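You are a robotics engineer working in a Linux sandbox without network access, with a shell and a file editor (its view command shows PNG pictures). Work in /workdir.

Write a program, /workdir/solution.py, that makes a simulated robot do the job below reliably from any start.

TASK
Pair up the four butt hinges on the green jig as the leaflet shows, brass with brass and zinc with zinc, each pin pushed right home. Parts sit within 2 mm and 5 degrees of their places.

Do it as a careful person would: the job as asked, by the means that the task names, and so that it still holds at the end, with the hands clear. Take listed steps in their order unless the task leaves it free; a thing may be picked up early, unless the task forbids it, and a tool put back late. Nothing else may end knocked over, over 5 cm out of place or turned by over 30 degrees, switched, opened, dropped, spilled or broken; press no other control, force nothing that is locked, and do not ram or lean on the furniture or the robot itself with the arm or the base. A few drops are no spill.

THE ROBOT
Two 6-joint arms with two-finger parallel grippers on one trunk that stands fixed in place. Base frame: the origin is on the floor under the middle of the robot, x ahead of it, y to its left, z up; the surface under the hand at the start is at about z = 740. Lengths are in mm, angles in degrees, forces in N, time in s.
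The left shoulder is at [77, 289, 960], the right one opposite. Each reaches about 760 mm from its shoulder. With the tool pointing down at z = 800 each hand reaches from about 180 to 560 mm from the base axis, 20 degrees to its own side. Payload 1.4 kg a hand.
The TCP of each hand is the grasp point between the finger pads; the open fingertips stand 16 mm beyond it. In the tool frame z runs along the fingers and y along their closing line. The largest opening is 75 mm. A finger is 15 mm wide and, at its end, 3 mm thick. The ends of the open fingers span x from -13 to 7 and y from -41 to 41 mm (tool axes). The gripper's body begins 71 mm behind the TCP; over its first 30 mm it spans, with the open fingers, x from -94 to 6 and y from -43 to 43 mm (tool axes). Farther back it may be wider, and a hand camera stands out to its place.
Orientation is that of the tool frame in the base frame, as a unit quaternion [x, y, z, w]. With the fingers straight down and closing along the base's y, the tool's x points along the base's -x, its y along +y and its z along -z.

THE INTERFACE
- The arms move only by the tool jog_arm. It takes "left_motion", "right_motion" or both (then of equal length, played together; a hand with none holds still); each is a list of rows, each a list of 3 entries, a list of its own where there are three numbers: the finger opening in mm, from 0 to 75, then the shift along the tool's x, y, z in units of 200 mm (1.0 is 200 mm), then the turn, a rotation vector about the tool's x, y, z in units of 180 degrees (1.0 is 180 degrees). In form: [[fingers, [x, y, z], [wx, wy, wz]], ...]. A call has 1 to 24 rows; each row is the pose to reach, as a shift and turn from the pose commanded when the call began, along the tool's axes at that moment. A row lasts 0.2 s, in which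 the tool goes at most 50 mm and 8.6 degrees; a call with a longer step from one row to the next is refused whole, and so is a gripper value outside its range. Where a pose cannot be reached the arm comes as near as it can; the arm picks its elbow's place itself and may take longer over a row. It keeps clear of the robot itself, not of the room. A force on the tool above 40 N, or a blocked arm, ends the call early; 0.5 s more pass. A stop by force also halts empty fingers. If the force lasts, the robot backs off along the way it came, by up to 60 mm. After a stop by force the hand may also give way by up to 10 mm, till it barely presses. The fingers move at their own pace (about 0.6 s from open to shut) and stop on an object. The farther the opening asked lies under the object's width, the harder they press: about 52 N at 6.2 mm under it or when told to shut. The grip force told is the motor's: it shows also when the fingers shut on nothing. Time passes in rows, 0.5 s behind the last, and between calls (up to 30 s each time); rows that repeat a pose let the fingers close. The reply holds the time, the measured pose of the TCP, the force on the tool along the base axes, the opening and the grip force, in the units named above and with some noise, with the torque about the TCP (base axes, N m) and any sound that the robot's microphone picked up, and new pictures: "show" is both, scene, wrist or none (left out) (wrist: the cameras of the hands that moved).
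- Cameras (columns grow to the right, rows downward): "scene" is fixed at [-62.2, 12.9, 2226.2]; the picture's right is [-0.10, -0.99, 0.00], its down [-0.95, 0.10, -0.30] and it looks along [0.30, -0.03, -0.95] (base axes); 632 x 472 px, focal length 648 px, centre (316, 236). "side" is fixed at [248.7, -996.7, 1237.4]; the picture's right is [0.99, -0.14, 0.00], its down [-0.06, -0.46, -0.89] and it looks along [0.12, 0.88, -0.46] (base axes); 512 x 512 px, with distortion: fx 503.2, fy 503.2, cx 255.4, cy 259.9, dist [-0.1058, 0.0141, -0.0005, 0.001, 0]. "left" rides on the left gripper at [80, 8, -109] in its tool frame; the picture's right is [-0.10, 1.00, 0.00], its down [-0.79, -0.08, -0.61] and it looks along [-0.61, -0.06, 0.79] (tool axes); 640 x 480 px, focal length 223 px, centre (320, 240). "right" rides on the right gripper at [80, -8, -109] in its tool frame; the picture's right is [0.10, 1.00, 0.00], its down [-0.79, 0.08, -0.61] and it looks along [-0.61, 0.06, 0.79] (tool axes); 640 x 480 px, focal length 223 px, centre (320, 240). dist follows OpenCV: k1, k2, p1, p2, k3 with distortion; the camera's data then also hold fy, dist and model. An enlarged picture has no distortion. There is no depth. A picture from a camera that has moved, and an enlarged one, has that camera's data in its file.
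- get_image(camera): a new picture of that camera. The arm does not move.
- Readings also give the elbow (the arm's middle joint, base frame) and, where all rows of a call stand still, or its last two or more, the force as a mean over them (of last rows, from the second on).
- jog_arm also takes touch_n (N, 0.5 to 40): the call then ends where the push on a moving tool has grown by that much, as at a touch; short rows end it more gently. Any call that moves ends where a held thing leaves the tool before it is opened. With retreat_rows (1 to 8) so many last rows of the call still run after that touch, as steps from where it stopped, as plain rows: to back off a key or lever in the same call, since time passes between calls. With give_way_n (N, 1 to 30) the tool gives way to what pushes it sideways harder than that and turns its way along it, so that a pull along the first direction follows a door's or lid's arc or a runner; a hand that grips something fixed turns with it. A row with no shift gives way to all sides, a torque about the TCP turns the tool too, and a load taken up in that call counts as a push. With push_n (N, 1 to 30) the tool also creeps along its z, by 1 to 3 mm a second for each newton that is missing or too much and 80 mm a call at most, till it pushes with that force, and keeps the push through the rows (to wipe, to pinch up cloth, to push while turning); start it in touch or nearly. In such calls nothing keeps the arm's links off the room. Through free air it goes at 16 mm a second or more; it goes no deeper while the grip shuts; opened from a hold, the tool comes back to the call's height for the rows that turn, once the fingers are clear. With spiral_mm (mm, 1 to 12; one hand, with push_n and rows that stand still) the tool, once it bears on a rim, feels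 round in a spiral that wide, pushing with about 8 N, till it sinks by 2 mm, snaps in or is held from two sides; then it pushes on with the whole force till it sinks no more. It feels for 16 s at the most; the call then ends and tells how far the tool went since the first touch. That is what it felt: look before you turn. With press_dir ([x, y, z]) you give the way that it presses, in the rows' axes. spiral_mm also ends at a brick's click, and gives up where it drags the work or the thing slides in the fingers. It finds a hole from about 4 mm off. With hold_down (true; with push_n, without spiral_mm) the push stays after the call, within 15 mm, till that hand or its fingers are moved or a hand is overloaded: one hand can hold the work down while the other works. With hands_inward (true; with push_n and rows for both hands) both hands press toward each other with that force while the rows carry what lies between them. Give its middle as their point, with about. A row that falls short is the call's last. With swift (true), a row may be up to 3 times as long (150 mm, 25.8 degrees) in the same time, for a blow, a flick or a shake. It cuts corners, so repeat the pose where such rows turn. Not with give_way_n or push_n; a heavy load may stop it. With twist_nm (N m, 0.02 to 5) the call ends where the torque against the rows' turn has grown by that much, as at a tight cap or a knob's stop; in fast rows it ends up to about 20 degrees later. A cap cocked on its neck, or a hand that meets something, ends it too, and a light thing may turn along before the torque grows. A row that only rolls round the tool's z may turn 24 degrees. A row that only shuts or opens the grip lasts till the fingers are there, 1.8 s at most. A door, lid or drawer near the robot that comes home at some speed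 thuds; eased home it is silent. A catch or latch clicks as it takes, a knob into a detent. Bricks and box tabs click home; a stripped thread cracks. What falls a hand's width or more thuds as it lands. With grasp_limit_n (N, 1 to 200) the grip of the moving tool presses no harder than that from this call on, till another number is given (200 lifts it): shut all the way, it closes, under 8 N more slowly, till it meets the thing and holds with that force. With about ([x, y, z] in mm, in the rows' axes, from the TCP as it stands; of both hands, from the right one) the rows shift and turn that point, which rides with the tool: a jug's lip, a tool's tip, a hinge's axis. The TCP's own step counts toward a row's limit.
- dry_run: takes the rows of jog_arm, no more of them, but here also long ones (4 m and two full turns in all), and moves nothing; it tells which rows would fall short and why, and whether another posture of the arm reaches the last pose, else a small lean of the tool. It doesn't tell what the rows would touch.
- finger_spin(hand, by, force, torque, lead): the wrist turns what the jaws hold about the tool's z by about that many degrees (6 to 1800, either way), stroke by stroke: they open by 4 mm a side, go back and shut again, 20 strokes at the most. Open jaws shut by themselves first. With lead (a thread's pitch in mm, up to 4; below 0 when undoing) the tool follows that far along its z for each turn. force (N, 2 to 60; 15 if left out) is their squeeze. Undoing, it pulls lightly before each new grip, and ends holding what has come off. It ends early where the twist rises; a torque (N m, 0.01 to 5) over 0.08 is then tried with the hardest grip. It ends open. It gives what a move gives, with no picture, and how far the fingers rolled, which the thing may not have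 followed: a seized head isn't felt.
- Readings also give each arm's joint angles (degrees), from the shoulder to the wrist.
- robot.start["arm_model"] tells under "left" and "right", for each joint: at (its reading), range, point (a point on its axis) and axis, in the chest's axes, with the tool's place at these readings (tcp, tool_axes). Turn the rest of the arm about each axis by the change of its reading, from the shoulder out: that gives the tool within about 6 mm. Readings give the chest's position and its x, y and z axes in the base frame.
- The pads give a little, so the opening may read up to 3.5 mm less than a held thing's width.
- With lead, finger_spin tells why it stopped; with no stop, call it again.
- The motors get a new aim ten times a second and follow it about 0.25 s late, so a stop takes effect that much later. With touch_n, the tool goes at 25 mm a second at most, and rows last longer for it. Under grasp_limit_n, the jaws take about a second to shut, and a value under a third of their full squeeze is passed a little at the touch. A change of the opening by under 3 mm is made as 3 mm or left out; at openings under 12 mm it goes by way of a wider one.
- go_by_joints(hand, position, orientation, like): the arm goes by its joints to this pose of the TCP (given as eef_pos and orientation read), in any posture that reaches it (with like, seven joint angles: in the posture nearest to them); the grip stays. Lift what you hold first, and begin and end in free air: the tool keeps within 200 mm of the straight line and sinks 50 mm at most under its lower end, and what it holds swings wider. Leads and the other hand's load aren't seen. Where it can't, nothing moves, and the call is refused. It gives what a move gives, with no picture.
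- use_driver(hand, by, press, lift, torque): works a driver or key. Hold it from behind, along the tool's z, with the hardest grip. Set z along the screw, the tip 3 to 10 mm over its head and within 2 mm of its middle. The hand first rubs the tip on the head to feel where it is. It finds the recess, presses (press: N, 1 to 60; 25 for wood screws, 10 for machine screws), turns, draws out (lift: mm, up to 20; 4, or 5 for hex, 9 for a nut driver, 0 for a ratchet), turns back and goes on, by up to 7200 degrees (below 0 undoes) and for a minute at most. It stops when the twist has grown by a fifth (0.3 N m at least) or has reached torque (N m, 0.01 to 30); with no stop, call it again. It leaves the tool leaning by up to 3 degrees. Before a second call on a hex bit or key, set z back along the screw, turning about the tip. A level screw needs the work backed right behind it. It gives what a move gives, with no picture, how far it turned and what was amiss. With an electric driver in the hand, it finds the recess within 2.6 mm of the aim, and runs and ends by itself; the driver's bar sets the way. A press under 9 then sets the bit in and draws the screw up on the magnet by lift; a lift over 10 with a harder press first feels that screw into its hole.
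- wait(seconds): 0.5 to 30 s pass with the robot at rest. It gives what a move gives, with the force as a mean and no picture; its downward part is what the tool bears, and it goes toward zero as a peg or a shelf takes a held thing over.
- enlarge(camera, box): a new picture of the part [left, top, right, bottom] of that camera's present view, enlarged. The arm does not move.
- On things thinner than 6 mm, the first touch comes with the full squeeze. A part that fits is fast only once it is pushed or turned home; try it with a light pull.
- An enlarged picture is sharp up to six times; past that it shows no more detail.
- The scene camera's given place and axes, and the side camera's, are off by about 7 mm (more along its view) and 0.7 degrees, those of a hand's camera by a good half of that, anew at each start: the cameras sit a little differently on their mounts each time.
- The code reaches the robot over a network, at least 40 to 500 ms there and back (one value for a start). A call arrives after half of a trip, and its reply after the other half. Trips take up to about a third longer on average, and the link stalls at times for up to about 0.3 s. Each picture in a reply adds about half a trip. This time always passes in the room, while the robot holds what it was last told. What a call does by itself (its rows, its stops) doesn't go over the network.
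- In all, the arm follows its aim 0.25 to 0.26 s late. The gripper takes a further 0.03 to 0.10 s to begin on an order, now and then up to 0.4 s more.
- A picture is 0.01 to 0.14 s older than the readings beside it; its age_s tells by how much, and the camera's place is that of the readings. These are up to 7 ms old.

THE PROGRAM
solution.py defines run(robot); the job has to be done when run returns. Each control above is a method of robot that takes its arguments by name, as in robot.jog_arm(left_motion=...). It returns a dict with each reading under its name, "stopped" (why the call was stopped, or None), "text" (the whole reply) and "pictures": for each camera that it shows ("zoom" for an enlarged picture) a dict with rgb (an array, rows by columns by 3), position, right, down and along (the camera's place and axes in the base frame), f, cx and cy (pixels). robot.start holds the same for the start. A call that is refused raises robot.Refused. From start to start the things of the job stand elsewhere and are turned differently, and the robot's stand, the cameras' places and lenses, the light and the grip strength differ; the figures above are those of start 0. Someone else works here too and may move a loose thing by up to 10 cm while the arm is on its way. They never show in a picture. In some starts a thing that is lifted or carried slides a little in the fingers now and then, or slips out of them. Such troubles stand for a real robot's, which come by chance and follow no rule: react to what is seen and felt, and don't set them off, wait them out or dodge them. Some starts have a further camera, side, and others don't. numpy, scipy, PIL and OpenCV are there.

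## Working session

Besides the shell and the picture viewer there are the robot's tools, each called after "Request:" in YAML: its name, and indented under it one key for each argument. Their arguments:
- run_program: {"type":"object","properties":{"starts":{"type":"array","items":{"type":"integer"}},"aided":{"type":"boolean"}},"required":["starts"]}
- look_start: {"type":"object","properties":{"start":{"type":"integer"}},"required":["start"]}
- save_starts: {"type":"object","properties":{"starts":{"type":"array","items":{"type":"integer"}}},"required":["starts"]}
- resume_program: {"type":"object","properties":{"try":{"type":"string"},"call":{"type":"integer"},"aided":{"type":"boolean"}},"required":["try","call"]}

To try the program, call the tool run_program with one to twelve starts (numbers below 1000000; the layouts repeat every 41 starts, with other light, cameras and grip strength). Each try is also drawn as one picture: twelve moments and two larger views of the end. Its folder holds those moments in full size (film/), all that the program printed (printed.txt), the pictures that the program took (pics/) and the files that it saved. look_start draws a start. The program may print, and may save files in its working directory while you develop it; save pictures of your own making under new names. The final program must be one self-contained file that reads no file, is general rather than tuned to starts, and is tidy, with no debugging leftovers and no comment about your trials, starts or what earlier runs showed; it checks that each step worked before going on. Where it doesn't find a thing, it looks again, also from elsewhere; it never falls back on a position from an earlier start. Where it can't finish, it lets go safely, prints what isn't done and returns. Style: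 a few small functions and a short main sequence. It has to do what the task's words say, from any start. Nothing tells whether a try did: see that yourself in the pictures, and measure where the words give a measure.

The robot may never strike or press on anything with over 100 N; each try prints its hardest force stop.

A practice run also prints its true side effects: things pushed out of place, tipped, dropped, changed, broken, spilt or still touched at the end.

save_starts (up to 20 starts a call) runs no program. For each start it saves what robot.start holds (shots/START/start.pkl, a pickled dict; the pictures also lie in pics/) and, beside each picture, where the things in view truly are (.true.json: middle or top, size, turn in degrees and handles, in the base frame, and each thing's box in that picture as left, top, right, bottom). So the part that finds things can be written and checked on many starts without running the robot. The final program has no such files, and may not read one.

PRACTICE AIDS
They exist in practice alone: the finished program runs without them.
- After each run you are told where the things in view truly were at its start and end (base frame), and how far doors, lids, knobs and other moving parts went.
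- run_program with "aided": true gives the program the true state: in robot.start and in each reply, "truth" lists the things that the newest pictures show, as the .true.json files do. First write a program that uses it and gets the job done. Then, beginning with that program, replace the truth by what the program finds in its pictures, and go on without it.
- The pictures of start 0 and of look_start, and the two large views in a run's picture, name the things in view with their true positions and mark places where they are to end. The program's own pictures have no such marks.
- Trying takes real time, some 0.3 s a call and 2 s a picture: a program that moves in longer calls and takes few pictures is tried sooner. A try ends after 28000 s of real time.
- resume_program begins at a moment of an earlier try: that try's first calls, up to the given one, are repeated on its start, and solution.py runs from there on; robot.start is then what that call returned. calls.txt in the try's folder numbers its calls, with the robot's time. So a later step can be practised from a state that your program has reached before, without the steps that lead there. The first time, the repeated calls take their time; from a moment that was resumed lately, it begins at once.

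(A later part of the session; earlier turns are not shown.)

Request:
run_program:
  starts: [20,21,22,23,24,25,26,27,28,29,30,31]
  aided: false

```text
start 20: the program ran to its end; ended at 1557 s after 642 calls; force stops 7, the hardest at 44 N; side effects: none; picture: runs/031_start20/film.png
truly, at the start (base frame, mm): brass two-knuckle leaf middle [470.0, 411.0, 747.0], turned -30.0 degrees; brass one-knuckle leaf middle [349.0, 194.0, 747.0], turned -172.0 degrees; brass hinge pin middle [588.0, 478.0, 766.0], turned -104.0 degrees; brass two-knuckle leaf middle [506.0, 572.0, 747.0], turned 43.0 degrees; brass one-knuckle leaf middle [369.0, 522.0, 747.0], turned -31.0 degrees; brass hinge pin middle [575.0, 429.0, 766.0], turned -104.0 degrees; zinc two-knuckle leaf middle [412.0, -96.0, 747.0], turned 2.0 degrees; zinc one-knuckle leaf middle [312.0, -24.0, 747.0], turned 82.0 degrees; zinc hinge pin middle [609.0, -233.0, 766.0], turned -74.0 degrees; zinc two-knuckle leaf middle [431.0, -223.0, 747.0], turned 99.0 degrees; zinc one-knuckle leaf middle [291.0, -266.0, 747.0], turned -65.0 degrees; zinc hinge pin middle [623.0, -281.0, 766.0], turned -74.0 degrees; zinc pin rest middle [622.0, -256.0, 753.0], turned -74.0 degrees
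truly, at the end (base frame, mm): brass two-knuckle leaf middle [485.0, 279.0, 777.0], turned -90.0 degrees; brass one-knuckle leaf middle [411.0, 249.0, 747.0], turned -173.0 degrees; brass hinge pin middle [588.0, 477.0, 766.0], turned -104.0 degrees; brass two-knuckle leaf middle [485.0, 173.0, 777.0], turned -90.0 degrees; brass one-knuckle leaf middle [485.0, 240.0, 777.0], turned -90.0 degrees; brass hinge pin middle [477.0, 259.0, 777.0], turned -90.0 degrees; zinc two-knuckle leaf middle [414.0, -83.0, 747.0], turned -5.0 degrees; zinc one-knuckle leaf middle [485.0, 28.0, 777.0], turned -90.0 degrees; zinc hinge pin middle [477.0, 47.0, 777.0], turned -89.0 degrees; zinc two-knuckle leaf middle [485.0, 67.0, 777.0], turned -89.0 degrees; zinc one-knuckle leaf middle [291.0, -266.0, 747.0], turned -65.0 degrees; zinc hinge pin middle [623.0, -281.0, 766.0], turned -74.0 degrees
station 2, brass two-knuckle leaf: it is not where it was
station 3, zinc two-knuckle leaf: stopped in row 3 (right hand): the arm was blocked; the commanded pose is now the measured one
station 3, zinc two-knuckle leaf: it is not in the fingers
station 3, zinc two-knuckle leaf: it is not in the fingers
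station 3, zinc two-knuckle leaf: it is not in the fingers
station 3, zinc two-knuckle leaf: it is not in the fingers
station 4, zinc two-knuckle leaf: it is not in the fingers
station 4, zinc two-knuckle leaf: it is not in the fingers
station 4, zinc two-knuckle leaf: it is not in the fingers
station 4, zinc two-knuckle leaf: it is not in the fingers
station 1, brass one-knuckle leaf: it is not where it was
station 1, brass one-knuckle leaf: it is not in the fingers
station 1, brass one-knuckle leaf: it is not in the fingers
station 1, brass one-knuckle leaf: it is not in the fingers
station 1, brass one-knuckle leaf: it is not in the fingers
station 2, brass one-knuckle leaf: it is not in the fingers
station 2, brass one-knuckle leaf: it is not in the fingers
station 2, brass one-knuckle leaf: it is not where it was
station 2, brass one-knuckle leaf: it is not where it was
station 2, brass one-knuckle leaf: it is not in the fingers
station 2, brass one-knuckle leaf: it is not in the fingers
Not done: the zinc two-knuckle leaf of station 4
Not done: the brass one-knuckle leaf of station 2
Not done: the zinc one-knuckle leaf of station 4
Not done: the brass pin of station 2
Not done: the zinc pin of station 4

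start 21: the program ran to its end; ended at 897 s after 394 calls; force stops 0; side effects: none; picture: runs/031_start21/film.png
truly, at the start (base frame, mm): brass two-knuckle leaf middle [417.0, 107.0, 747.0], turned -93.0 degrees; brass one-knuckle leaf middle [366.0, 210.0, 747.0], turned -158.0 degrees; brass hinge pin middle [745.0, 188.0, 766.0], turned -116.0 degrees; brass two-knuckle leaf middle [499.0, 310.0, 747.0], turned 168.0 degrees; brass one-knuckle leaf middle [391.0, 357.0, 747.0], turned -157.0 degrees; brass hinge pin middle [722.0, 143.0, 766.0], turned -116.0 degrees; zinc two-knuckle leaf middle [505.0, -329.0, 747.0], turned -86.0 degrees; zinc one-knuckle leaf middle [391.0, -164.0, 747.0], turned -10.0 degrees; zinc hinge pin middle [647.0, -345.0, 766.0], turned -92.0 degrees; zinc two-knuckle leaf middle [403.0, -516.0, 747.0], turned -136.0 degrees; zinc one-knuckle leaf middle [399.0, -309.0, 747.0], turned -96.0 degrees; zinc hinge pin middle [646.0, -395.0, 766.0], turned -92.0 degrees
truly, at the end (base frame, mm): brass two-knuckle leaf middle [535.0, 128.0, 777.0], turned -89.0 degrees; brass one-knuckle leaf middle [535.0, 90.0, 777.0], turned -90.0 degrees; brass hinge pin middle [527.0, 3.0, 777.0], turned -89.0 degrees; brass two-knuckle leaf middle [535.0, 22.0, 777.0], turned -89.0 degrees; brass one-knuckle leaf middle [535.0, -16.0, 777.0], turned -90.0 degrees; brass hinge pin middle [527.0, 109.0, 777.0], turned -90.0 degrees; zinc two-knuckle leaf middle [535.0, -84.0, 777.0], turned -90.0 degrees; zinc one-knuckle leaf middle [535.0, -122.0, 777.0], turned -90.0 degrees; zinc hinge pin middle [527.0, -103.0, 777.0], turned -90.0 degrees; zinc two-knuckle leaf middle [535.0, -190.0, 777.0], turned -89.0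 degrees; zinc one-knuckle leaf middle [535.0, -228.0, 777.0], turned -90.0 degrees; zinc hinge pin middle [527.0, -209.0, 777.0], turned -90.0 degrees

start 22: the program ran to its end; ended at 737 s after 352 calls; force stops 0; side effects: none; picture: runs/031_start22/film.png
truly, at the start (base frame, mm): brass two-knuckle leaf middle [388.0, 373.0, 747.0], turned -64.0 degrees; brass one-knuckle leaf middle [283.0, 166.0, 747.0], turned -27.0 degrees; brass hinge pin middle [543.0, 379.0, 766.0], turned -85.0 degrees; brass two-knuckle leaf middle [423.0, 508.0, 747.0], turned -90.0 degrees; brass one-knuckle leaf middle [268.0, 444.0, 747.0], turned 17.0 degrees; brass hinge pin middle [547.0, 329.0, 766.0], turned -85.0 degrees; zinc two-knuckle leaf middle [298.0, -43.0, 747.0], turned 46.0 degrees; zinc one-knuckle leaf middle [328.0, -261.0, 747.0], turned -90.0 degrees; zinc hinge pin middle [583.0, -246.0, 766.0], turned -102.0 degrees; zinc two-knuckle leaf middle [372.0, -373.0, 747.0], turned -133.0 degrees; zinc one-knuckle leaf middle [262.0, -358.0, 747.0], turned -4.0 degrees; zinc hinge pin middle [573.0, -295.0, 766.0], turned -102.0 degrees; brass pin rest middle [550.0, 355.0, 753.0], turned -85.0 degrees; zinc pin rest middle [584.0, -272.0, 753.0], turned -102.0 degrees
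truly, at the end (base frame, mm): brass two-knuckle leaf middle [435.0, 229.0, 777.0], turned -90.0 degrees; brass one-knuckle leaf middle [435.0, 190.0, 777.0], turned -90.0 degrees; brass hinge pin middle [427.0, 103.0, 777.0], turned -90.0 degrees; brass two-knuckle leaf middle [435.0, 123.0, 777.0], turned -90.0 degrees; brass one-knuckle leaf middle [435.0, 84.0, 777.0], turned -90.0 degrees; brass hinge pin middle [426.0, 209.0, 777.0], turned -90.0 degrees; zinc two-knuckle leaf middle [435.0, 17.0, 777.0], turned -89.0 degrees; zinc one-knuckle leaf middle [435.0, -22.0, 777.0], turned -91.0 degrees; zinc hinge pin middle [427.0, -3.0, 777.0], turned -90.0 degrees; zinc two-knuckle leaf middle [435.0, -89.0, 777.0], turned -90.0 degrees; zinc one-knuckle leaf middle [435.0, -128.0, 777.0], turned -91.0 degrees; zinc hinge pin middle [427.0, -109.0, 777.0], turned -90.0 degrees

start 23: the program ran to its end; ended at 880 s after 400 calls; force stops 0; side effects: none; picture: runs/031_start23/film.png
truly, at the start (base frame, mm): brass two-knuckle leaf middle [422.0, 183.0, 747.0], turned 32.0 degrees; brass one-knuckle leaf middle [306.0, 123.0, 747.0], turned 59.0 degrees; brass hinge pin middle [581.0, 248.0, 766.0], turned -79.0 degrees; brass two-knuckle leaf middle [449.0, 310.0, 747.0], turned -96.0 degrees; brass one-knuckle leaf middle [312.0, 231.0, 747.0], turned -26.0 degrees; brass hinge pin middle [590.0, 198.0, 766.0], turned -79.0 degrees; zinc two-knuckle leaf middle [442.0, -412.0, 747.0], turned 47.0 degrees; zinc one-knuckle leaf middle [355.0, -236.0, 747.0], turned -158.0 degrees; zinc hinge pin middle [596.0, -437.0, 766.0], turned -120.0 degrees; zinc two-knuckle leaf middle [354.0, -595.0, 747.0], turned -167.0 degrees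; zinc one-knuckle leaf middle [328.0, -451.0, 747.0], turned -58.0 degrees; zinc hinge pin middle [571.0, -480.0, 766.0], turned -120.0 degrees; brass pin rest middle [591.0, 224.0, 753.0], turned -79.0 degrees; zinc pin rest middle [588.0, -461.0, 753.0], turned -120.0 degrees
truly, at the end (base frame, mm): brass two-knuckle leaf middle [485.0, 78.0, 777.0], turned -89.0 degrees; brass one-knuckle leaf middle [485.0, 40.0, 777.0], turned -90.0 degrees; brass hinge pin middle [477.0, -47.0, 777.0], turned -89.0 degrees; brass two-knuckle leaf middle [485.0, -28.0, 777.0], turned -89.0 degrees; brass one-knuckle leaf middle [485.0, -66.0, 777.0], turned -90.0 degrees; brass hinge pin middle [477.0, 59.0, 777.0], turned -89.0 degrees; zinc two-knuckle leaf middle [485.0, -134.0, 777.0], turned -89.0 degrees; zinc one-knuckle leaf middle [485.0, -172.0, 777.0], turned -90.0 degrees; zinc hinge pin middle [477.0, -153.0, 777.0], turned -90.0 degrees; zinc two-knuckle leaf middle [485.0, -240.0, 777.0], turned -89.0 degrees; zinc one-knuckle leaf middle [485.0, -278.0, 777.0], turned -90.0 degrees; zinc hinge pin middle [477.0, -259.0, 777.0], turned -90.0 degrees
station 2, brass two-knuckle leaf: it is not where it was

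start 24: the program ran to its end; ended at 942 s after 432 calls; force stops 0; side effects: none; picture: runs/031_start24/film.png
truly, at the start (base frame, mm): brass two-knuckle leaf middle [452.0, 294.0, 747.0], turned -89.0 degrees; brass one-knuckle leaf middle [342.0, 173.0, 747.0], turned -141.0 degrees; brass hinge pin middle [563.0, 308.0, 766.0], turned -101.0 degrees; brass two-knuckle leaf middle [481.0, 416.0, 747.0], turned -140.0 degrees; brass one-knuckle leaf middle [314.0, 403.0, 747.0], turned -26.0 degrees; brass hinge pin middle [554.0, 259.0, 766.0], turned -101.0 degrees; zinc two-knuckle leaf middle [449.0, -333.0, 747.0], turned 30.0 degrees; zinc one-knuckle leaf middle [342.0, -155.0, 747.0], turned -125.0 degrees; zinc hinge pin middle [567.0, -303.0, 766.0], turned -77.0 degrees; zinc two-knuckle leaf middle [419.0, -514.0, 747.0], turned 143.0 degrees; zinc one-knuckle leaf middle [347.0, -396.0, 747.0], turned 83.0 degrees; zinc hinge pin middle [578.0, -352.0, 766.0], turned -77.0 degrees; brass pin rest middle [564.0, 282.0, 753.0], turned -101.0 degrees; zinc pin rest middle [578.0, -326.0, 753.0], turned -77.0 degrees
truly, at the end (base frame, mm): brass two-knuckle leaf middle [485.0, 179.0, 777.0], turned -90.0 degrees; brass one-knuckle leaf middle [485.0, 140.0, 777.0], turned -90.0 degrees; brass hinge pin middle [477.0, 53.0, 777.0], turned -89.0 degrees; brass two-knuckle leaf middle [485.0, 73.0, 777.0], turned -89.0 degrees; brass one-knuckle leaf middle [485.0, 34.0, 777.0], turned -90.0 degrees; brass hinge pin middle [477.0, 159.0, 777.0], turned -89.0 degrees; zinc two-knuckle leaf middle [485.0, -33.0, 777.0], turned -89.0 degrees; zinc one-knuckle leaf middle [485.0, -72.0, 777.0], turned -90.0 degrees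; zinc hinge pin middle [477.0, -53.0, 777.0], turned -89.0 degrees; zinc two-knuckle leaf middle [485.0, -139.0, 777.0], turned -89.0 degrees; zinc one-knuckle leaf middle [485.0, -178.0, 777.0], turned -90.0 degrees; zinc hinge pin middle [477.0, -159.0, 777.0], turned -90.0 degrees
the right hand does not see the jig
station 3, zinc two-knuckle leaf: it is not in the fingers

start 25: the program ran to its end; ended at 725 s after 362 calls; force stops 0; side effects: none; picture: runs/031_start25/film.png
truly, at the start (base frame, mm): brass two-knuckle leaf middle [352.0, 274.0, 747.0], turned -52.0 degrees; brass one-knuckle leaf middle [305.0, 164.0, 747.0], turned -156.0 degrees; brass hinge pin middle [527.0, 371.0, 766.0], turned -86.0 degrees; brass two-knuckle leaf middle [354.0, 462.0, 747.0], turned -134.0 degrees; brass one-knuckle leaf middle [259.0, 283.0, 747.0], turned -172.0 degrees; brass hinge pin middle [531.0, 321.0, 766.0], turned -86.0 degrees; zinc two-knuckle leaf middle [409.0, -247.0, 747.0], turned 173.0 degrees; zinc one-knuckle leaf middle [309.0, -234.0, 747.0], turned -121.0 degrees; zinc hinge pin middle [514.0, -225.0, 766.0], turned -94.0 degrees; zinc two-knuckle leaf middle [447.0, -371.0, 747.0], turned -77.0 degrees; zinc one-knuckle leaf middle [299.0, -439.0, 747.0], turned -164.0 degrees; zinc hinge pin middle [510.0, -275.0, 766.0], turned -94.0 degrees; zinc pin rest middle [517.0, -250.0, 753.0], turned -94.0 degrees; brass pin rest middle [534.0, 346.0, 753.0], turned -86.0 degrees; butt hinge leaflet middle [713.0, -41.0, 873.0], turned -96.0 degrees
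truly, at the end (base frame, mm): brass two-knuckle leaf middle [435.0, 228.0, 777.0], turned -90.0 degrees; brass one-knuckle leaf middle [435.0, 190.0, 777.0], turned -90.0 degrees; brass hinge pin middle [427.0, 103.0, 777.0], turned -90.0 degrees; brass two-knuckle leaf middle [435.0, 122.0, 777.0], turned -89.0 degrees; brass one-knuckle leaf middle [435.0, 84.0, 777.0], turned -90.0 degrees; brass hinge pin middle [427.0, 209.0, 777.0], turned -89.0 degrees; zinc two-knuckle leaf middle [435.0, 16.0, 777.0], turned -89.0 degrees; zinc one-knuckle leaf middle [435.0, -22.0, 777.0], turned -90.0 degrees; zinc hinge pin middle [427.0, -3.0, 777.0], turned -90.0 degrees; zinc two-knuckle leaf middle [435.0, -90.0, 777.0], turned -90.0 degrees; zinc one-knuckle leaf middle [435.0, -128.0, 777.0], turned -90.0 degrees; zinc hinge pin middle [427.0, -109.0, 777.0], turned -90.0 degrees
station 1, brass two-knuckle leaf: it is not in the fingers

start 26: the program ran to its end; ended at 742 s after 360 calls; force stops 0; side effects: none; picture: runs/031_start26/film.png
truly, at the start (base frame, mm): brass two-knuckle leaf middle [313.0, 62.0, 747.0], turned -66.0 degrees; brass one-knuckle leaf middle [256.0, 175.0, 747.0], turned 35.0 degrees; brass hinge pin middle [576.0, 273.0, 766.0], turned -88.0 degrees; brass two-knuckle leaf middle [438.0, 282.0, 747.0], turned 5.0 degrees; brass one-knuckle leaf middle [342.0, 302.0, 747.0], turned -153.0 degrees; brass hinge pin middle [577.0, 223.0, 766.0], turned -88.0 degrees; zinc two-knuckle leaf middle [414.0, -411.0, 747.0], turned -78.0 degrees; zinc one-knuckle leaf middle [314.0, -232.0, 747.0], turned -38.0 degrees; zinc hinge pin middle [556.0, -381.0, 766.0], turned -87.0 degrees; zinc two-knuckle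 leaf middle [431.0, -576.0, 747.0], turned 146.0 degrees; zinc one-knuckle leaf middle [276.0, -431.0, 747.0], turned 162.0 degrees; zinc hinge pin middle [559.0, -430.0, 766.0], turned -87.0 degrees; zinc pin rest middle [563.0, -405.0, 753.0], turned -87.0 degrees; brass pin rest middle [582.0, 248.0, 753.0], turned -88.0 degrees
truly, at the end (base frame, mm): brass two-knuckle leaf middle [435.0, 78.0, 777.0], turned -89.0 degrees; brass one-knuckle leaf middle [435.0, 40.0, 777.0], turned -90.0 degrees; brass hinge pin middle [427.0, -47.0, 777.0], turned -89.0 degrees; brass two-knuckle leaf middle [435.0, -28.0, 777.0], turned -89.0 degrees; brass one-knuckle leaf middle [435.0, -66.0, 777.0], turned -90.0 degrees; brass hinge pin middle [427.0, 59.0, 777.0], turned -90.0 degrees; zinc two-knuckle leaf middle [435.0, -134.0, 777.0], turned -89.0 degrees; zinc one-knuckle leaf middle [435.0, -172.0, 777.0], turned -90.0 degrees; zinc hinge pin middle [427.0, -153.0, 777.0], turned -90.0 degrees; zinc two-knuckle leaf middle [435.0, -240.0, 777.0], turned -89.0 degrees; zinc one-knuckle leaf middle [435.0, -278.0, 777.0], turned -90.0 degrees; zinc hinge pin middle [427.0, -259.0, 777.0], turned -89.0 degrees

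start 27: the program ran to its end; ended at 948 s after 458 calls; force stops 0; side effects: none; picture: runs/031_start27/film.png
truly, at the start (base frame, mm): brass two-knuckle leaf middle [353.0, 215.0, 747.0], turned -179.0 degrees; brass one-knuckle leaf middle [394.0, 331.0, 747.0], turned 2.0 degrees; brass hinge pin middle [559.0, 406.0, 766.0], turned -81.0 degrees; brass two-knuckle leaf middle [427.0, 492.0, 747.0], turned -10.0 degrees; brass one-knuckle leaf middle [306.0, 460.0, 747.0], turned 111.0 degrees; brass hinge pin middle [567.0, 357.0, 766.0], turned -81.0 degrees; zinc two-knuckle leaf middle [437.0, -236.0, 747.0], turned 19.0 degrees; zinc one-knuckle leaf middle [352.0, -109.0, 747.0], turned 134.0 degrees; zinc hinge pin middle [591.0, -277.0, 766.0], turned -95.0 degrees; zinc two-knuckle leaf middle [468.0, -360.0, 747.0], turned 113.0 degrees; zinc one-knuckle leaf middle [363.0, -344.0, 747.0], turned 81.0 degrees; zinc hinge pin middle [586.0, -327.0, 766.0], turned -95.0 degrees; zinc pin rest middle [594.0, -303.0, 753.0], turned -95.0 degrees; brass pin rest middle [569.0, 382.0, 753.0], turned -81.0 degrees; butt hinge leaflet middle [715.0, 65.0, 873.0], turned -105.0 degrees
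truly, at the end (base frame, mm): brass two-knuckle leaf middle [485.0, 228.0, 777.0], turned -90.0 degrees; brass one-knuckle leaf middle [485.0, 190.0, 777.0], turned -90.0 degrees; brass hinge pin middle [477.0, 103.0, 777.0], turned -90.0 degrees; brass two-knuckle leaf middle [485.0, 122.0, 777.0], turned -90.0 degrees; brass one-knuckle leaf middle [485.0, 84.0, 777.0], turned -90.0 degrees; brass hinge pin middle [477.0, 209.0, 777.0], turned -90.0 degrees; zinc two-knuckle leaf middle [485.0, 16.0, 777.0], turned -89.0 degrees; zinc one-knuckle leaf middle [485.0, -22.0, 777.0], turned -90.0 degrees; zinc hinge pin middle [477.0, -3.0, 777.0], turned -90.0 degrees; zinc two-knuckle leaf middle [485.0, -89.0, 777.0], turned -90.0 degrees; zinc one-knuckle leaf middle [485.0, -128.0, 777.0], turned -90.0 degrees; zinc hinge pin middle [477.0, -109.0, 777.0], turned -90.0 degrees
station 4, zinc two-knuckle leaf: it is not in the fingers

start 28: the program ran to its end; ended at 1082 s after 461 calls; force stops 0; side effects: none; picture: runs/031_start28/film.png
truly, at the start (base frame, mm): brass two-knuckle leaf middle [420.0, 383.0, 747.0], turned -129.0 degrees; brass one-knuckle leaf middle [321.0, 257.0, 747.0], turned 135.0 degrees; brass hinge pin middle [689.0, 440.0, 766.0], turned -112.0 degrees; brass two-knuckle leaf middle [542.0, 495.0, 747.0], turned -68.0 degrees; brass one-knuckle leaf middle [375.0, 500.0, 747.0], turned 171.0 degrees; brass hinge pin middle [671.0, 394.0, 766.0], turned -112.0 degrees; zinc two-knuckle leaf middle [439.0, -201.0, 747.0], turned -60.0 degrees; zinc one-knuckle leaf middle [302.0, -18.0, 747.0], turned -34.0 degrees; zinc hinge pin middle [604.0, -237.0, 766.0], turned -83.0 degrees; zinc two-knuckle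 leaf middle [461.0, -355.0, 747.0], turned -76.0 degrees; zinc one-knuckle leaf middle [303.0, -142.0, 747.0], turned 177.0 degrees; zinc hinge pin middle [610.0, -286.0, 766.0], turned -83.0 degrees
truly, at the end (base frame, mm): brass two-knuckle leaf middle [485.0, 279.0, 777.0], turned -89.0 degrees; brass one-knuckle leaf middle [485.0, 240.0, 777.0], turned -90.0 degrees; brass hinge pin middle [477.0, 153.0, 777.0], turned -89.0 degrees; brass two-knuckle leaf middle [485.0, 173.0, 777.0], turned -89.0 degrees; brass one-knuckle leaf middle [485.0, 134.0, 777.0], turned -90.0 degrees; brass hinge pin middle [477.0, 259.0, 777.0], turned -89.0 degrees; zinc two-knuckle leaf middle [485.0, 67.0, 777.0], turned -89.0 degrees; zinc one-knuckle leaf middle [485.0, 28.0, 777.0], turned -90.0 degrees; zinc hinge pin middle [477.0, 47.0, 777.0], turned -90.0 degrees; zinc two-knuckle leaf middle [485.0, -39.0, 777.0], turned -90.0 degrees; zinc one-knuckle leaf middle [485.0, -78.0, 777.0], turned -90.0 degrees; zinc hinge pin middle [477.0, -59.0, 777.0], turned -90.0 degrees
station 2, brass two-knuckle leaf: it is not where it was
station 4, zinc two-knuckle leaf: the hand does not get there

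start 29: the program ran to its end; ended at 864 s after 388 calls; force stops 0; side effects: none; picture: runs/031_start29/film.png
truly, at the start (base frame, mm): brass two-knuckle leaf middle [400.0, 184.0, 747.0], turned -90.0 degrees; brass one-knuckle leaf middle [284.0, 68.0, 747.0], turned -32.0 degrees; brass hinge pin middle [499.0, 250.0, 766.0], turned -72.0 degrees; brass two-knuckle leaf middle [375.0, 390.0, 747.0], turned -34.0 degrees; brass one-knuckle leaf middle [289.0, 254.0, 747.0], turned 26.0 degrees; brass hinge pin middle [515.0, 203.0, 766.0], turned -72.0 degrees; zinc two-knuckle leaf middle [443.0, -393.0, 747.0], turned -112.0 degrees; zinc one-knuckle leaf middle [267.0, -366.0, 747.0], turned -76.0 degrees; zinc hinge pin middle [641.0, -333.0, 766.0], turned -93.0 degrees; zinc two-knuckle leaf middle [530.0, -555.0, 747.0], turned -3.0 degrees; zinc one-knuckle leaf middle [279.0, -463.0, 747.0], turned 21.0 degrees; zinc hinge pin middle [638.0, -383.0, 766.0], turned -93.0 degrees; brass pin rest middle [512.0, 228.0, 753.0], turned -72.0 degrees
truly, at the end (base frame, mm): brass two-knuckle leaf middle [435.0, 78.0, 777.0], turned -89.0 degrees; brass one-knuckle leaf middle [435.0, 40.0, 777.0], turned -90.0 degrees; brass hinge pin middle [427.0, -47.0, 777.0], turned -90.0 degrees; brass two-knuckle leaf middle [435.0, -28.0, 777.0], turned -89.0 degrees; brass one-knuckle leaf middle [435.0, -66.0, 777.0], turned -90.0 degrees; brass hinge pin middle [427.0, 59.0, 777.0], turned -89.0 degrees; zinc two-knuckle leaf middle [435.0, -134.0, 777.0], turned -89.0 degrees; zinc one-knuckle leaf middle [435.0, -172.0, 777.0], turned -90.0 degrees; zinc hinge pin middle [427.0, -153.0, 777.0], turned -90.0 degrees; zinc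 two-knuckle leaf middle [435.0, -240.0, 777.0], turned -90.0 degrees; zinc one-knuckle leaf middle [435.0, -278.0, 777.0], turned -90.0 degrees; zinc hinge pin middle [427.0, -259.0, 777.0], turned -90.0 degrees

start 30: the program ran to its end; ended at 872 s after 376 calls; force stops 0; side effects: none; picture: runs/031_start30/film.png
truly, at the start (base frame, mm): brass two-knuckle leaf middle [513.0, 359.0, 747.0], turned 77.0 degrees; brass one-knuckle leaf middle [373.0, 332.0, 747.0], turned -171.0 degrees; brass hinge pin middle [638.0, 467.0, 766.0], turned -58.0 degrees; brass two-knuckle leaf middle [523.0, 486.0, 747.0], turned 179.0 degrees; brass one-knuckle leaf middle [376.0, 562.0, 747.0], turned 126.0 degrees; brass hinge pin middle [665.0, 424.0, 766.0], turned -58.0 degrees; zinc two-knuckle leaf middle [472.0, -205.0, 747.0], turned -77.0 degrees; zinc one-knuckle leaf middle [337.0, -52.0, 747.0], turned -2.0 degrees; zinc hinge pin middle [608.0, -190.0, 766.0], turned -94.0 degrees; zinc two-knuckle leaf middle [491.0, -355.0, 747.0], turned -36.0 degrees; zinc one-knuckle leaf middle [365.0, -347.0, 747.0], turned 8.0 degrees; zinc hinge pin middle [604.0, -240.0, 766.0], turned -94.0 degrees; zinc pin rest middle [612.0, -216.0, 753.0], turned -94.0 degrees
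truly, at the end (base frame, mm): brass two-knuckle leaf middle [485.0, 278.0, 777.0], turned -89.0 degrees; brass one-knuckle leaf middle [485.0, 240.0, 777.0], turned -90.0 degrees; brass hinge pin middle [477.0, 153.0, 777.0], turned -89.0 degrees; brass two-knuckle leaf middle [485.0, 172.0, 777.0], turned -90.0 degrees; brass one-knuckle leaf middle [485.0, 134.0, 777.0], turned -90.0 degrees; brass hinge pin middle [477.0, 259.0, 777.0], turned -90.0 degrees; zinc two-knuckle leaf middle [485.0, 66.0, 777.0], turned -89.0 degrees; zinc one-knuckle leaf middle [485.0, 28.0, 777.0], turned -90.0 degrees; zinc hinge pin middle [477.0, 47.0, 777.0], turned -89.0 degrees; zinc two-knuckle leaf middle [485.0, -39.0, 777.0], turned -90.0 degrees; zinc one-knuckle leaf middle [485.0, -78.0, 777.0], turned -90.0 degrees; zinc hinge pin middle [477.0, -59.0, 777.0], turned -90.0 degrees

start 31: the program ran to its end; ended at 782 s after 383 calls; force stops 0; side effects: none; picture: runs/031_start31/film.png
truly, at the start (base frame, mm): brass two-knuckle leaf middle [398.0, 261.0, 747.0], turned -112.0 degrees; brass one-knuckle leaf middle [235.0, 152.0, 747.0], turned -73.0 degrees; brass hinge pin middle [507.0, 328.0, 766.0], turned -93.0 degrees; brass two-knuckle leaf middle [514.0, 439.0, 747.0], turned -26.0 degrees; brass one-knuckle leaf middle [260.0, 297.0, 747.0], turned -176.0 degrees; brass hinge pin middle [504.0, 278.0, 766.0], turned -93.0 degrees; zinc two-knuckle leaf middle [420.0, -343.0, 747.0], turned -83.0 degrees; zinc one-knuckle leaf middle [281.0, -171.0, 747.0], turned -105.0 degrees; zinc hinge pin middle [597.0, -270.0, 766.0], turned -92.0 degrees; zinc two-knuckle leaf middle [520.0, -467.0, 747.0], turned 40.0 degrees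; zinc one-knuckle leaf middle [257.0, -328.0, 747.0], turned -87.0 degrees; zinc hinge pin middle [596.0, -320.0, 766.0], turned -92.0 degrees; brass pin rest middle [511.0, 302.0, 753.0], turned -93.0 degrees; zinc pin rest middle [602.0, -295.0, 753.0], turned -92.0 degrees; butt hinge leaflet middle [702.0, 53.0, 873.0], turned -97.0 degrees
truly, at the end (base frame, mm): brass two-knuckle leaf middle [435.0, 128.0, 777.0], turned -90.0 degrees; brass one-knuckle leaf middle [435.0, 90.0, 777.0], turned -90.0 degrees; brass hinge pin middle [427.0, 3.0, 777.0], turned -90.0 degrees; brass two-knuckle leaf middle [435.0, 22.0, 777.0], turned -89.0 degrees; brass one-knuckle leaf middle [435.0, -16.0, 777.0], turned -90.0 degrees; brass hinge pin middle [427.0, 109.0, 777.0], turned -90.0 degrees; zinc two-knuckle leaf middle [435.0, -84.0, 777.0], turned -89.0 degrees; zinc one-knuckle leaf middle [435.0, -122.0, 777.0], turned -91.0 degrees; zinc hinge pin middle [427.0, -103.0, 777.0], turned -90.0 degrees; zinc two-knuckle leaf middle [435.0, -190.0, 777.0], turned -89.0 degrees; zinc one-knuckle leaf middle [435.0, -228.0, 777.0], turned -91.0 degrees; zinc hinge pin middle [427.0, -209.0, 777.0], turned -90.0 degrees
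station 2, brass two-knuckle leaf: it is not where it was
```

```bash
cd /workdir; ls runs/031_start20 | head; ls runs/031_start20/pics | wc -l; head -c 1500 runs/031_start20/calls.txt; grep -n -i "stop" runs/031_start20/calls.txt | cut -c1-250 | head -20
```

```text
calls.txt
film
film.png
pics
printed.txt
solution.py
428
1 0.9 s jog_arm
2 3.8 s jog_arm
3 4.8 s jog_arm
4 7.7 s jog_arm
5 8.0 s enlarge
6 13.9 s jog_arm
7 14.1 s enlarge
8 16.9 s enlarge
9 22.2 s jog_arm
10 26.5 s jog_arm
11 32.1 s jog_arm
12 32.3 s enlarge
13 35.1 s enlarge
14 40.3 s jog_arm
15 45.9 s jog_arm
16 46.1 s enlarge
17 48.0 s enlarge
18 57.8 s jog_arm
19 59.0 s jog_arm
20 59.2 s enlarge
21 62.5 s jog_arm
22 62.7 s enlarge
23 65.0 s jog_arm
24 66.6 s jog_arm
25 68.9 s jog_arm
26 69.2 s enlarge
27 72.1 s jog_arm
28 74.8 s jog_arm
29 75.1 s enlarge
30 78.0 s jog_arm
31 78.3 s enlarge
32 80.4 s jog_arm
33 80.7 s enlarge
34 82.4 s jog_arm
35 84.2 s jog_arm
36 84.4 s enlarge
37 85.7 s jog_arm
38 90.0 s jog_arm
39 90.2 s enlarge
40 101.2 s jog_arm
41 103.0 s jog_arm
42 104.2 s jog_arm
43 104.5 s enlarge
44 107.7 s jog_arm
45 107.9 s enlarge
46 118.6 s jog_arm
47 124.2 s jog_arm
48 126.5 s jog_arm
49 126.8 s enlarge
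50 141.9 s jog_arm
51 143.5 s jog_arm
52 144.5 s jog_arm
53 144.7 s enlarge
54 148.1 s jog_arm
55 148.3 s enlarge
56 150.4 s jog_arm
57 151.9 s jog_arm
58 154.3 s jog_arm
59 154.5 s enlarge
60 160.1 s jog_arm
61 162.8 s jog_arm
62 163.1 s enlarge
63 166.8 s jog_arm
64 167.1 s enlarge
65 169.2 s jog_arm
66 169.5 s enlarge
67 171.2 s jog_arm
68 173.2 s jog_arm
69 173.4 s enlarge
70 174.8 s jog_arm
71 179.7 s jog_arm
72 179.9 s enlarge
73 191.0 s jog_arm
74 192.0 s jog_arm
75 193.2 s jog_arm
76 193.4 s enlarge
77 196.7 s jog_arm
78 196.9 s enlarge
79 199.0 s jog_arm
80 200.7 s jog_arm
81 203.1 s jog_arm
82 203.3 s enl
```

View /workdir/runs/031_start20/film.png

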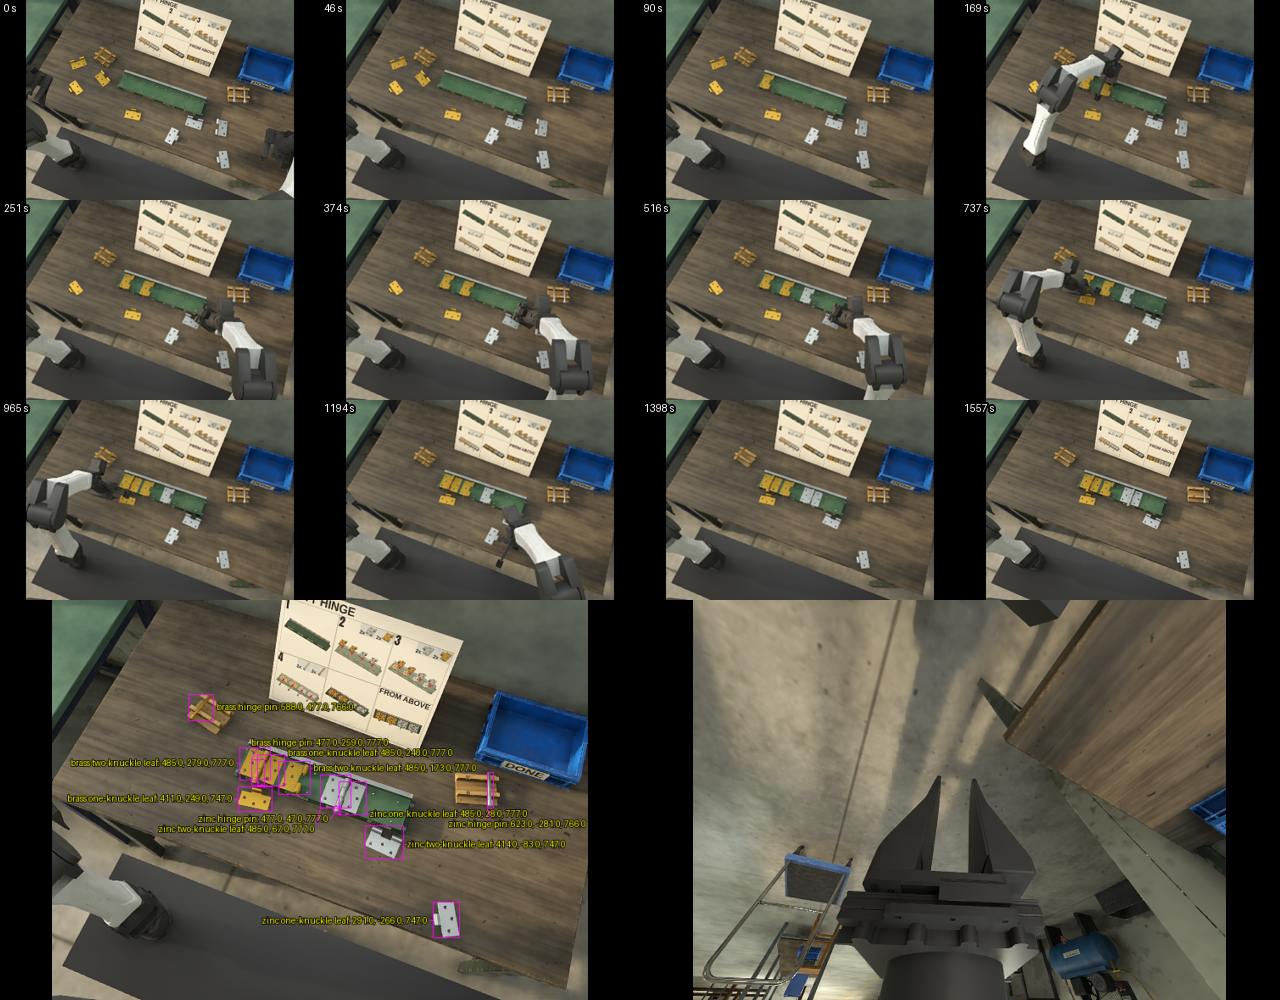

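```bash
cd /workdir && ls runs/031_start20/pics | grep png | sed -n 1,220p | tr '\n' ' '; cat mont.py; cat dbg.py; cat stub.py; cat ed.py; cat final.py; cat build.sh
```

```text
000_left.png 000_right.png 000_scene.png 000_side.png 006_zoom.png 009_zoom.png 010_zoom.png 016_zoom.png 017_zoom.png 022_zoom.png 023_zoom.png 027_zoom.png 029_zoom.png 034_zoom.png 038_zoom.png 041_zoom.png 043_zoom.png 047_zoom.png 051_zoom.png 056_zoom.png 059_zoom.png 065_zoom.png 070_zoom.png 072_zoom.png 077_zoom.png 081_zoom.png 083_zoom.png 086_zoom.png 089_zoom.png 093_zoom.png 098_zoom.png 100_zoom.png 105_zoom.png 120_zoom.png 125_zoom.png 127_zoom.png 137_zoom.png 142_zoom.png 144_zoom.png 153_zoom.png 158_zoom.png 160_zoom.png 170_zoom.png 174_zoom.png 177_zoom.png 186_zoom.png 190_zoom.png 192_zoom.png 196_zoom.png 199_zoom.png 207_zoom.png 209_zoom.png 213_zoom.png 218_zoom.png 220_zoom.png 222_zoom.png 224_zoom.png 227_zoom.png 232_zoom.png 236_zoom.png 239_zoom.png 247_zoom.png 252_zoom.png 254_zoom.png 262_zoom.png 267_zoom.png 269_zoom.png 277_zoom.png 282_zoom.png 284_zoom.png 292_zoom.png 293_zoom.png 294_zoom.png 295_zoom.png 297_zoom.png 298_zoom.png 299_zoom.png 300_zoom.png 301_zoom.png 302_zoom.png 304_zoom.png 306_zoom.png 308_zoom.png 311_zoom.png 315_zoom.png 318_zoom.png 322_zoom.png 325_zoom.png 334_zoom.png 338_zoom.png 340_zoom.png 350_zoom.png 354_zoom.png 356_zoom.png 366_zoom.png 370_zoom.png 372_zoom.png 382_zoom.png 385_zoom.png 387_zoom.png 391_zoom.png 394_zoom.png 396_zoom.png 398_zoom.png 401_zoom.png 404_zoom.png 406_zoom.png 408_zoom.png 410_zoom.png 412_zoom.png 414_zoom.png 417_zoom.png 419_zoom.png 421_zoom.png 423_zoom.png 425_zoom.png 428_zoom.png 431_zoom.png 436_zoom.png 438_zoom.png 447_zoom.png 451_zoom.png 453_zoom.png 463_zoom.png 465_zoom.png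 468_zoom.png 470_zoom.png 474_zoom.png 478_zoom.png 480_zoom.png 489_zoom.png 493_zoom.png 496_zoom.png 505_zoom.png 506_zoom.png 507_zoom.png 508_zoom.png 509_zoom.png 510_zoom.png 511_zoom.png 512_zoom.png 513_zoom.png 514_zoom.png 516_zoom.png 518_zoom.png 520_zoom.png 523_zoom.png 528_zoom.png 530_zoom.png 534_zoom.png 538_zoom.png 545_zoom.png 547_zoom.png 551_zoom.png 554_zoom.png 556_zoom.png 559_zoom.png 561_zoom.png 563_zoom.png 565_zoom.png 567_zoom.png 570_zoom.png 572_zoom.png 574_zoom.png 576_zoom.png 578_zoom.png 580_zoom.png 582_zoom.png 585_zoom.png 587_zoom.png 589_zoom.png 591_zoom.png 594_zoom.png 599_zoom.png 600_zoom.png 602_zoom.png 604_zoom.png 608_zoom.png 612_zoom.png 614_zoom.png 616_zoom.png 618_zoom.png 620_zoom.png 622_zoom.png 627_zoom.png 630_zoom.png 631_zoom.png 634_zoom.png 636_zoom.png 640_zoom.png 644_zoom.png 646_zoom.png 648_zoom.png 650_zoom.png 652_zoom.png 655_zoom.png 657_zoom.png 659_zoom.png 661_zoom.png 663_zoom.png 666_zoom.png 668_zoom.png 670_zoom.png 673_zoom.png 675_zoom.png 677_zoom.png 679_zoom.png 681_zoom.png 683_zoom.png 685_zoom.png 687_zoom.png 689_zoom.png 691_zoom.png 696_zoom.png import sys,cv2,numpy as np
def mont(files,out,cols=2,scale=1.0,label=True):
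    ims=[cv2.imread(f) if isinstance(f,str) else f for f in files]
    h=max(i.shape[0] for i in ims); w=max(i.shape[1] for i in ims)
    rows=(len(ims)+cols-1)//cols
    M=np.zeros((rows*h,cols*w,3),np.uint8)
    for k,i in enumerate(ims):
        r,c=divmod(k,cols); M[r*h:r*h+i.shape[0],c*w:c*w+i.shape[1]]=i
        if label and isinstance(files[k],str): cv2.putText(M,files[k][-34:],(c*w+4,r*h+14),0,0.45,(0,255,255),1)
    if scale!=1: M=cv2.resize(M,None,fx=scale,fy=scale,interpolation=cv2.INTER_AREA if scale<1 else cv2.INTER_CUBIC)
    cv2.imwrite(out,M)
if __name__=='__main__':
    mont(sys.argv[4:],sys.argv[1],int(sys.argv[2]),float(sys.argv[3]))
import sys,pickle,json,numpy as np,cv2
import core
from core import *
np.set_printoptions(precision=1,suppress=True,linewidth=200)
def P(p): 
    e=Rotation.from_matrix(p[:3,:3]).as_euler('ZYX',degrees=True)
    return '(%.1f %.1f %.1f|y%.1f p%.1f r%.1f)'%(*p[:3,3],*e)
def draw(v,items,scale=1):
    im=v.rgb[...,::-1].copy()
    if scale!=1: im=cv2.resize(im,None,fx=scale,fy=scale,interpolation=cv2.INTER_CUBIC)
    cols=[(0,0,255),(255,0,255),(255,255,0),(0,255,0),(0,255,255)]
    for k,(shape,pose,screen) in enumerate(items):
        e=v.visible(shape,pose,screen)
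        for p in v.pixels(pose,e[:,:3]): cv2.circle(im,tuple(int(round(c)) for c in (p+.5)*scale-.5),1,cols[k%5],-1)
    return im
def truth(s,name):
    return [t for t in json.load(open(f'/workdir/shots/{s%41}/pics/000_scene.true.json'))['things'] if name in t['name']]
import time,os
STATE={'n':0,'t0':time.time(),'robot':None,'pics':True,'keep':True}
def fmt(x):
    if isinstance(x,np.ndarray) and x.shape==(4,4): return P(x)
    if isinstance(x,(tuple,list)): return '['+' '.join(fmt(y) for y in x)+']'
    if isinstance(x,(float,np.floating)): return '%.2f'%x
    return str(x)
def log(name,*a,view=None,items=()):
    tag=''
    if name=='=====': STATE['part']=a
    if name=='state':
        r=STATE['robot']; save_state(*a,r,'state%d.pkl'%r.n); return
    if view is not None:
        STATE['n']+=1; tag='#%d'%STATE['n']
        items=[(i[0],i[1],i[2] if len(i)>2 else NOTHING) for i in items]
        if STATE['pics']: cv2.imwrite('v%03d.jpg'%STATE['n'],draw(view,items))
        if STATE['keep']: pickle.dump((name,cv2.imencode('.png',view.rgb)[1],view.lens,view.pose,view.screen,items),open('v%03d.pkl'%STATE['n'],'wb'))
    r=STATE['robot']
    print('%4.0f c%d'%(r.t,r.n) if r else '',name,tag,*[fmt(x) for x in a])
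def loadview(f):
    name,png,lens,pose,screen,items=pickle.load(open(f,'rb'))
    v=View(dict(rgb=cv2.imdecode(png,-1),f=lens[0,0],cx=lens[0,2]+.5,cy=lens[1,2]+.5),pose,screen); return name,v,items
core.log=log
class Spy:
    def __init__(s,robot): s.r=robot; s.t=0; s.n=0; STATE['robot']=s; sys.stdout=open('out.txt','w',buffering=1)
    def __getattr__(s,k):
        v=getattr(s.r,k)
        if k in('start','Refused'): return v
        def f(**kw):
            if k=='jog_arm' and STATE.get('slip') and (r:=STATE['slip'](s,kw)): return r
            r=v(**kw); s.n+=1; s.t=r.get('time_s',s.t) or s.t
            if r.get('stopped'): print('   STOP',r['stopped'])
            return r
        return f
def loadpic(f):
    d=json.load(open(f[:-4]+'.json')); d['rgb']=cv2.imread(f)[...,::-1].copy(); return d
def save_state(arms,bench,robot,name='state.pkl'):
    pickle.dump(([(a.mount,a.twist,a.jig,a.aim,a.lead,a.opening) for a in arms],bench.jig,bench.camera,robot.start,bench.fitted,robot.n),open(name,'wb'))
def restore(robot,f):
    A,jig,cam,start,*more=pickle.load(open(f,'rb'))
    now=robot.start; robot.start=start
    arms=[Arm(robot,s) for s in('left','right')]
    for a,st in zip(arms,A):
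        a.mount,a.twist,a.jig,a.aim,a.lead=st[:5]; a.opening=st[5] if len(st)>5 else 24.; a.read(now if 'left_eef_pos' in now else robot.wait(seconds=.5))
    b=Bench.__new__(Bench); b.robot,b.camera,b.jig,b.loose,b.astray=robot,cam,jig,[],{}
    b.fitted=more[0] if more else set(product(('two','one'),range(4)))
    return arms,b
def fake_slips(seed,which=None,ncalls=(1,2,2,2,3,4)):
    """dev only: open the fingers once per part at a random moment of carrying"""
    rng=np.random.default_rng(seed); S=dict(done=set(),left=None)
    def hook(s,kw):
        key=next(iter(kw)); rows=kw[key]; part=STATE.get('part')
        if rows[0][0]!=0: S['left']=None; return
        if part in S['done'] or (which and part not in which) or max(np.abs(r[1]).max() for r in rows)<.01: return
        if S['left'] is None: S['left']=rng.choice(ncalls)
        S['left']-=1
        if S['left']>0: return
        S['done'].add(part); k=int(rng.integers(len(rows)//3,len(rows))); rows=rows[:min(k+1,18)]
        r=s.r.jog_arm(**{key:rows+[[22.]+rows[-1][1:]]*3+[[0.]+rows[-1][1:]]*3}); s.n+=1
        print('   FAKE SLIP at',r[key[:-6]+'eef_pos']); r=dict(r); r['stopped']='fake slip'; return r
    STATE['slip']=hook
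import sys,pickle; sys.path.insert(0,'/workdir')
from dbg import *
def run(robot):
    robot=Spy(robot); core.run(robot); print('real',time.time()-STATE['t0'])
V,A,B,J,G=('parts/%s.py'%n for n in('b_vision','c_arm','d_bench','e_job','a_geometry'))
def sub(p,a,b):
    s=open(p).read(); assert s.count(a)==1,(p,a,s.count(a)); open(p,'w').write(s.replace(a,b))
# strips the log lines from core.py -> final_solution.py
import re
s=open('/workdir/core.py').read()
s=''.join(l for l in s.splitlines(True) if not re.match(r'\s*log\(',l))
open('/workdir/final_solution.py','w').write(s)
cd /workdir; cat parts/*.py > core.py
```

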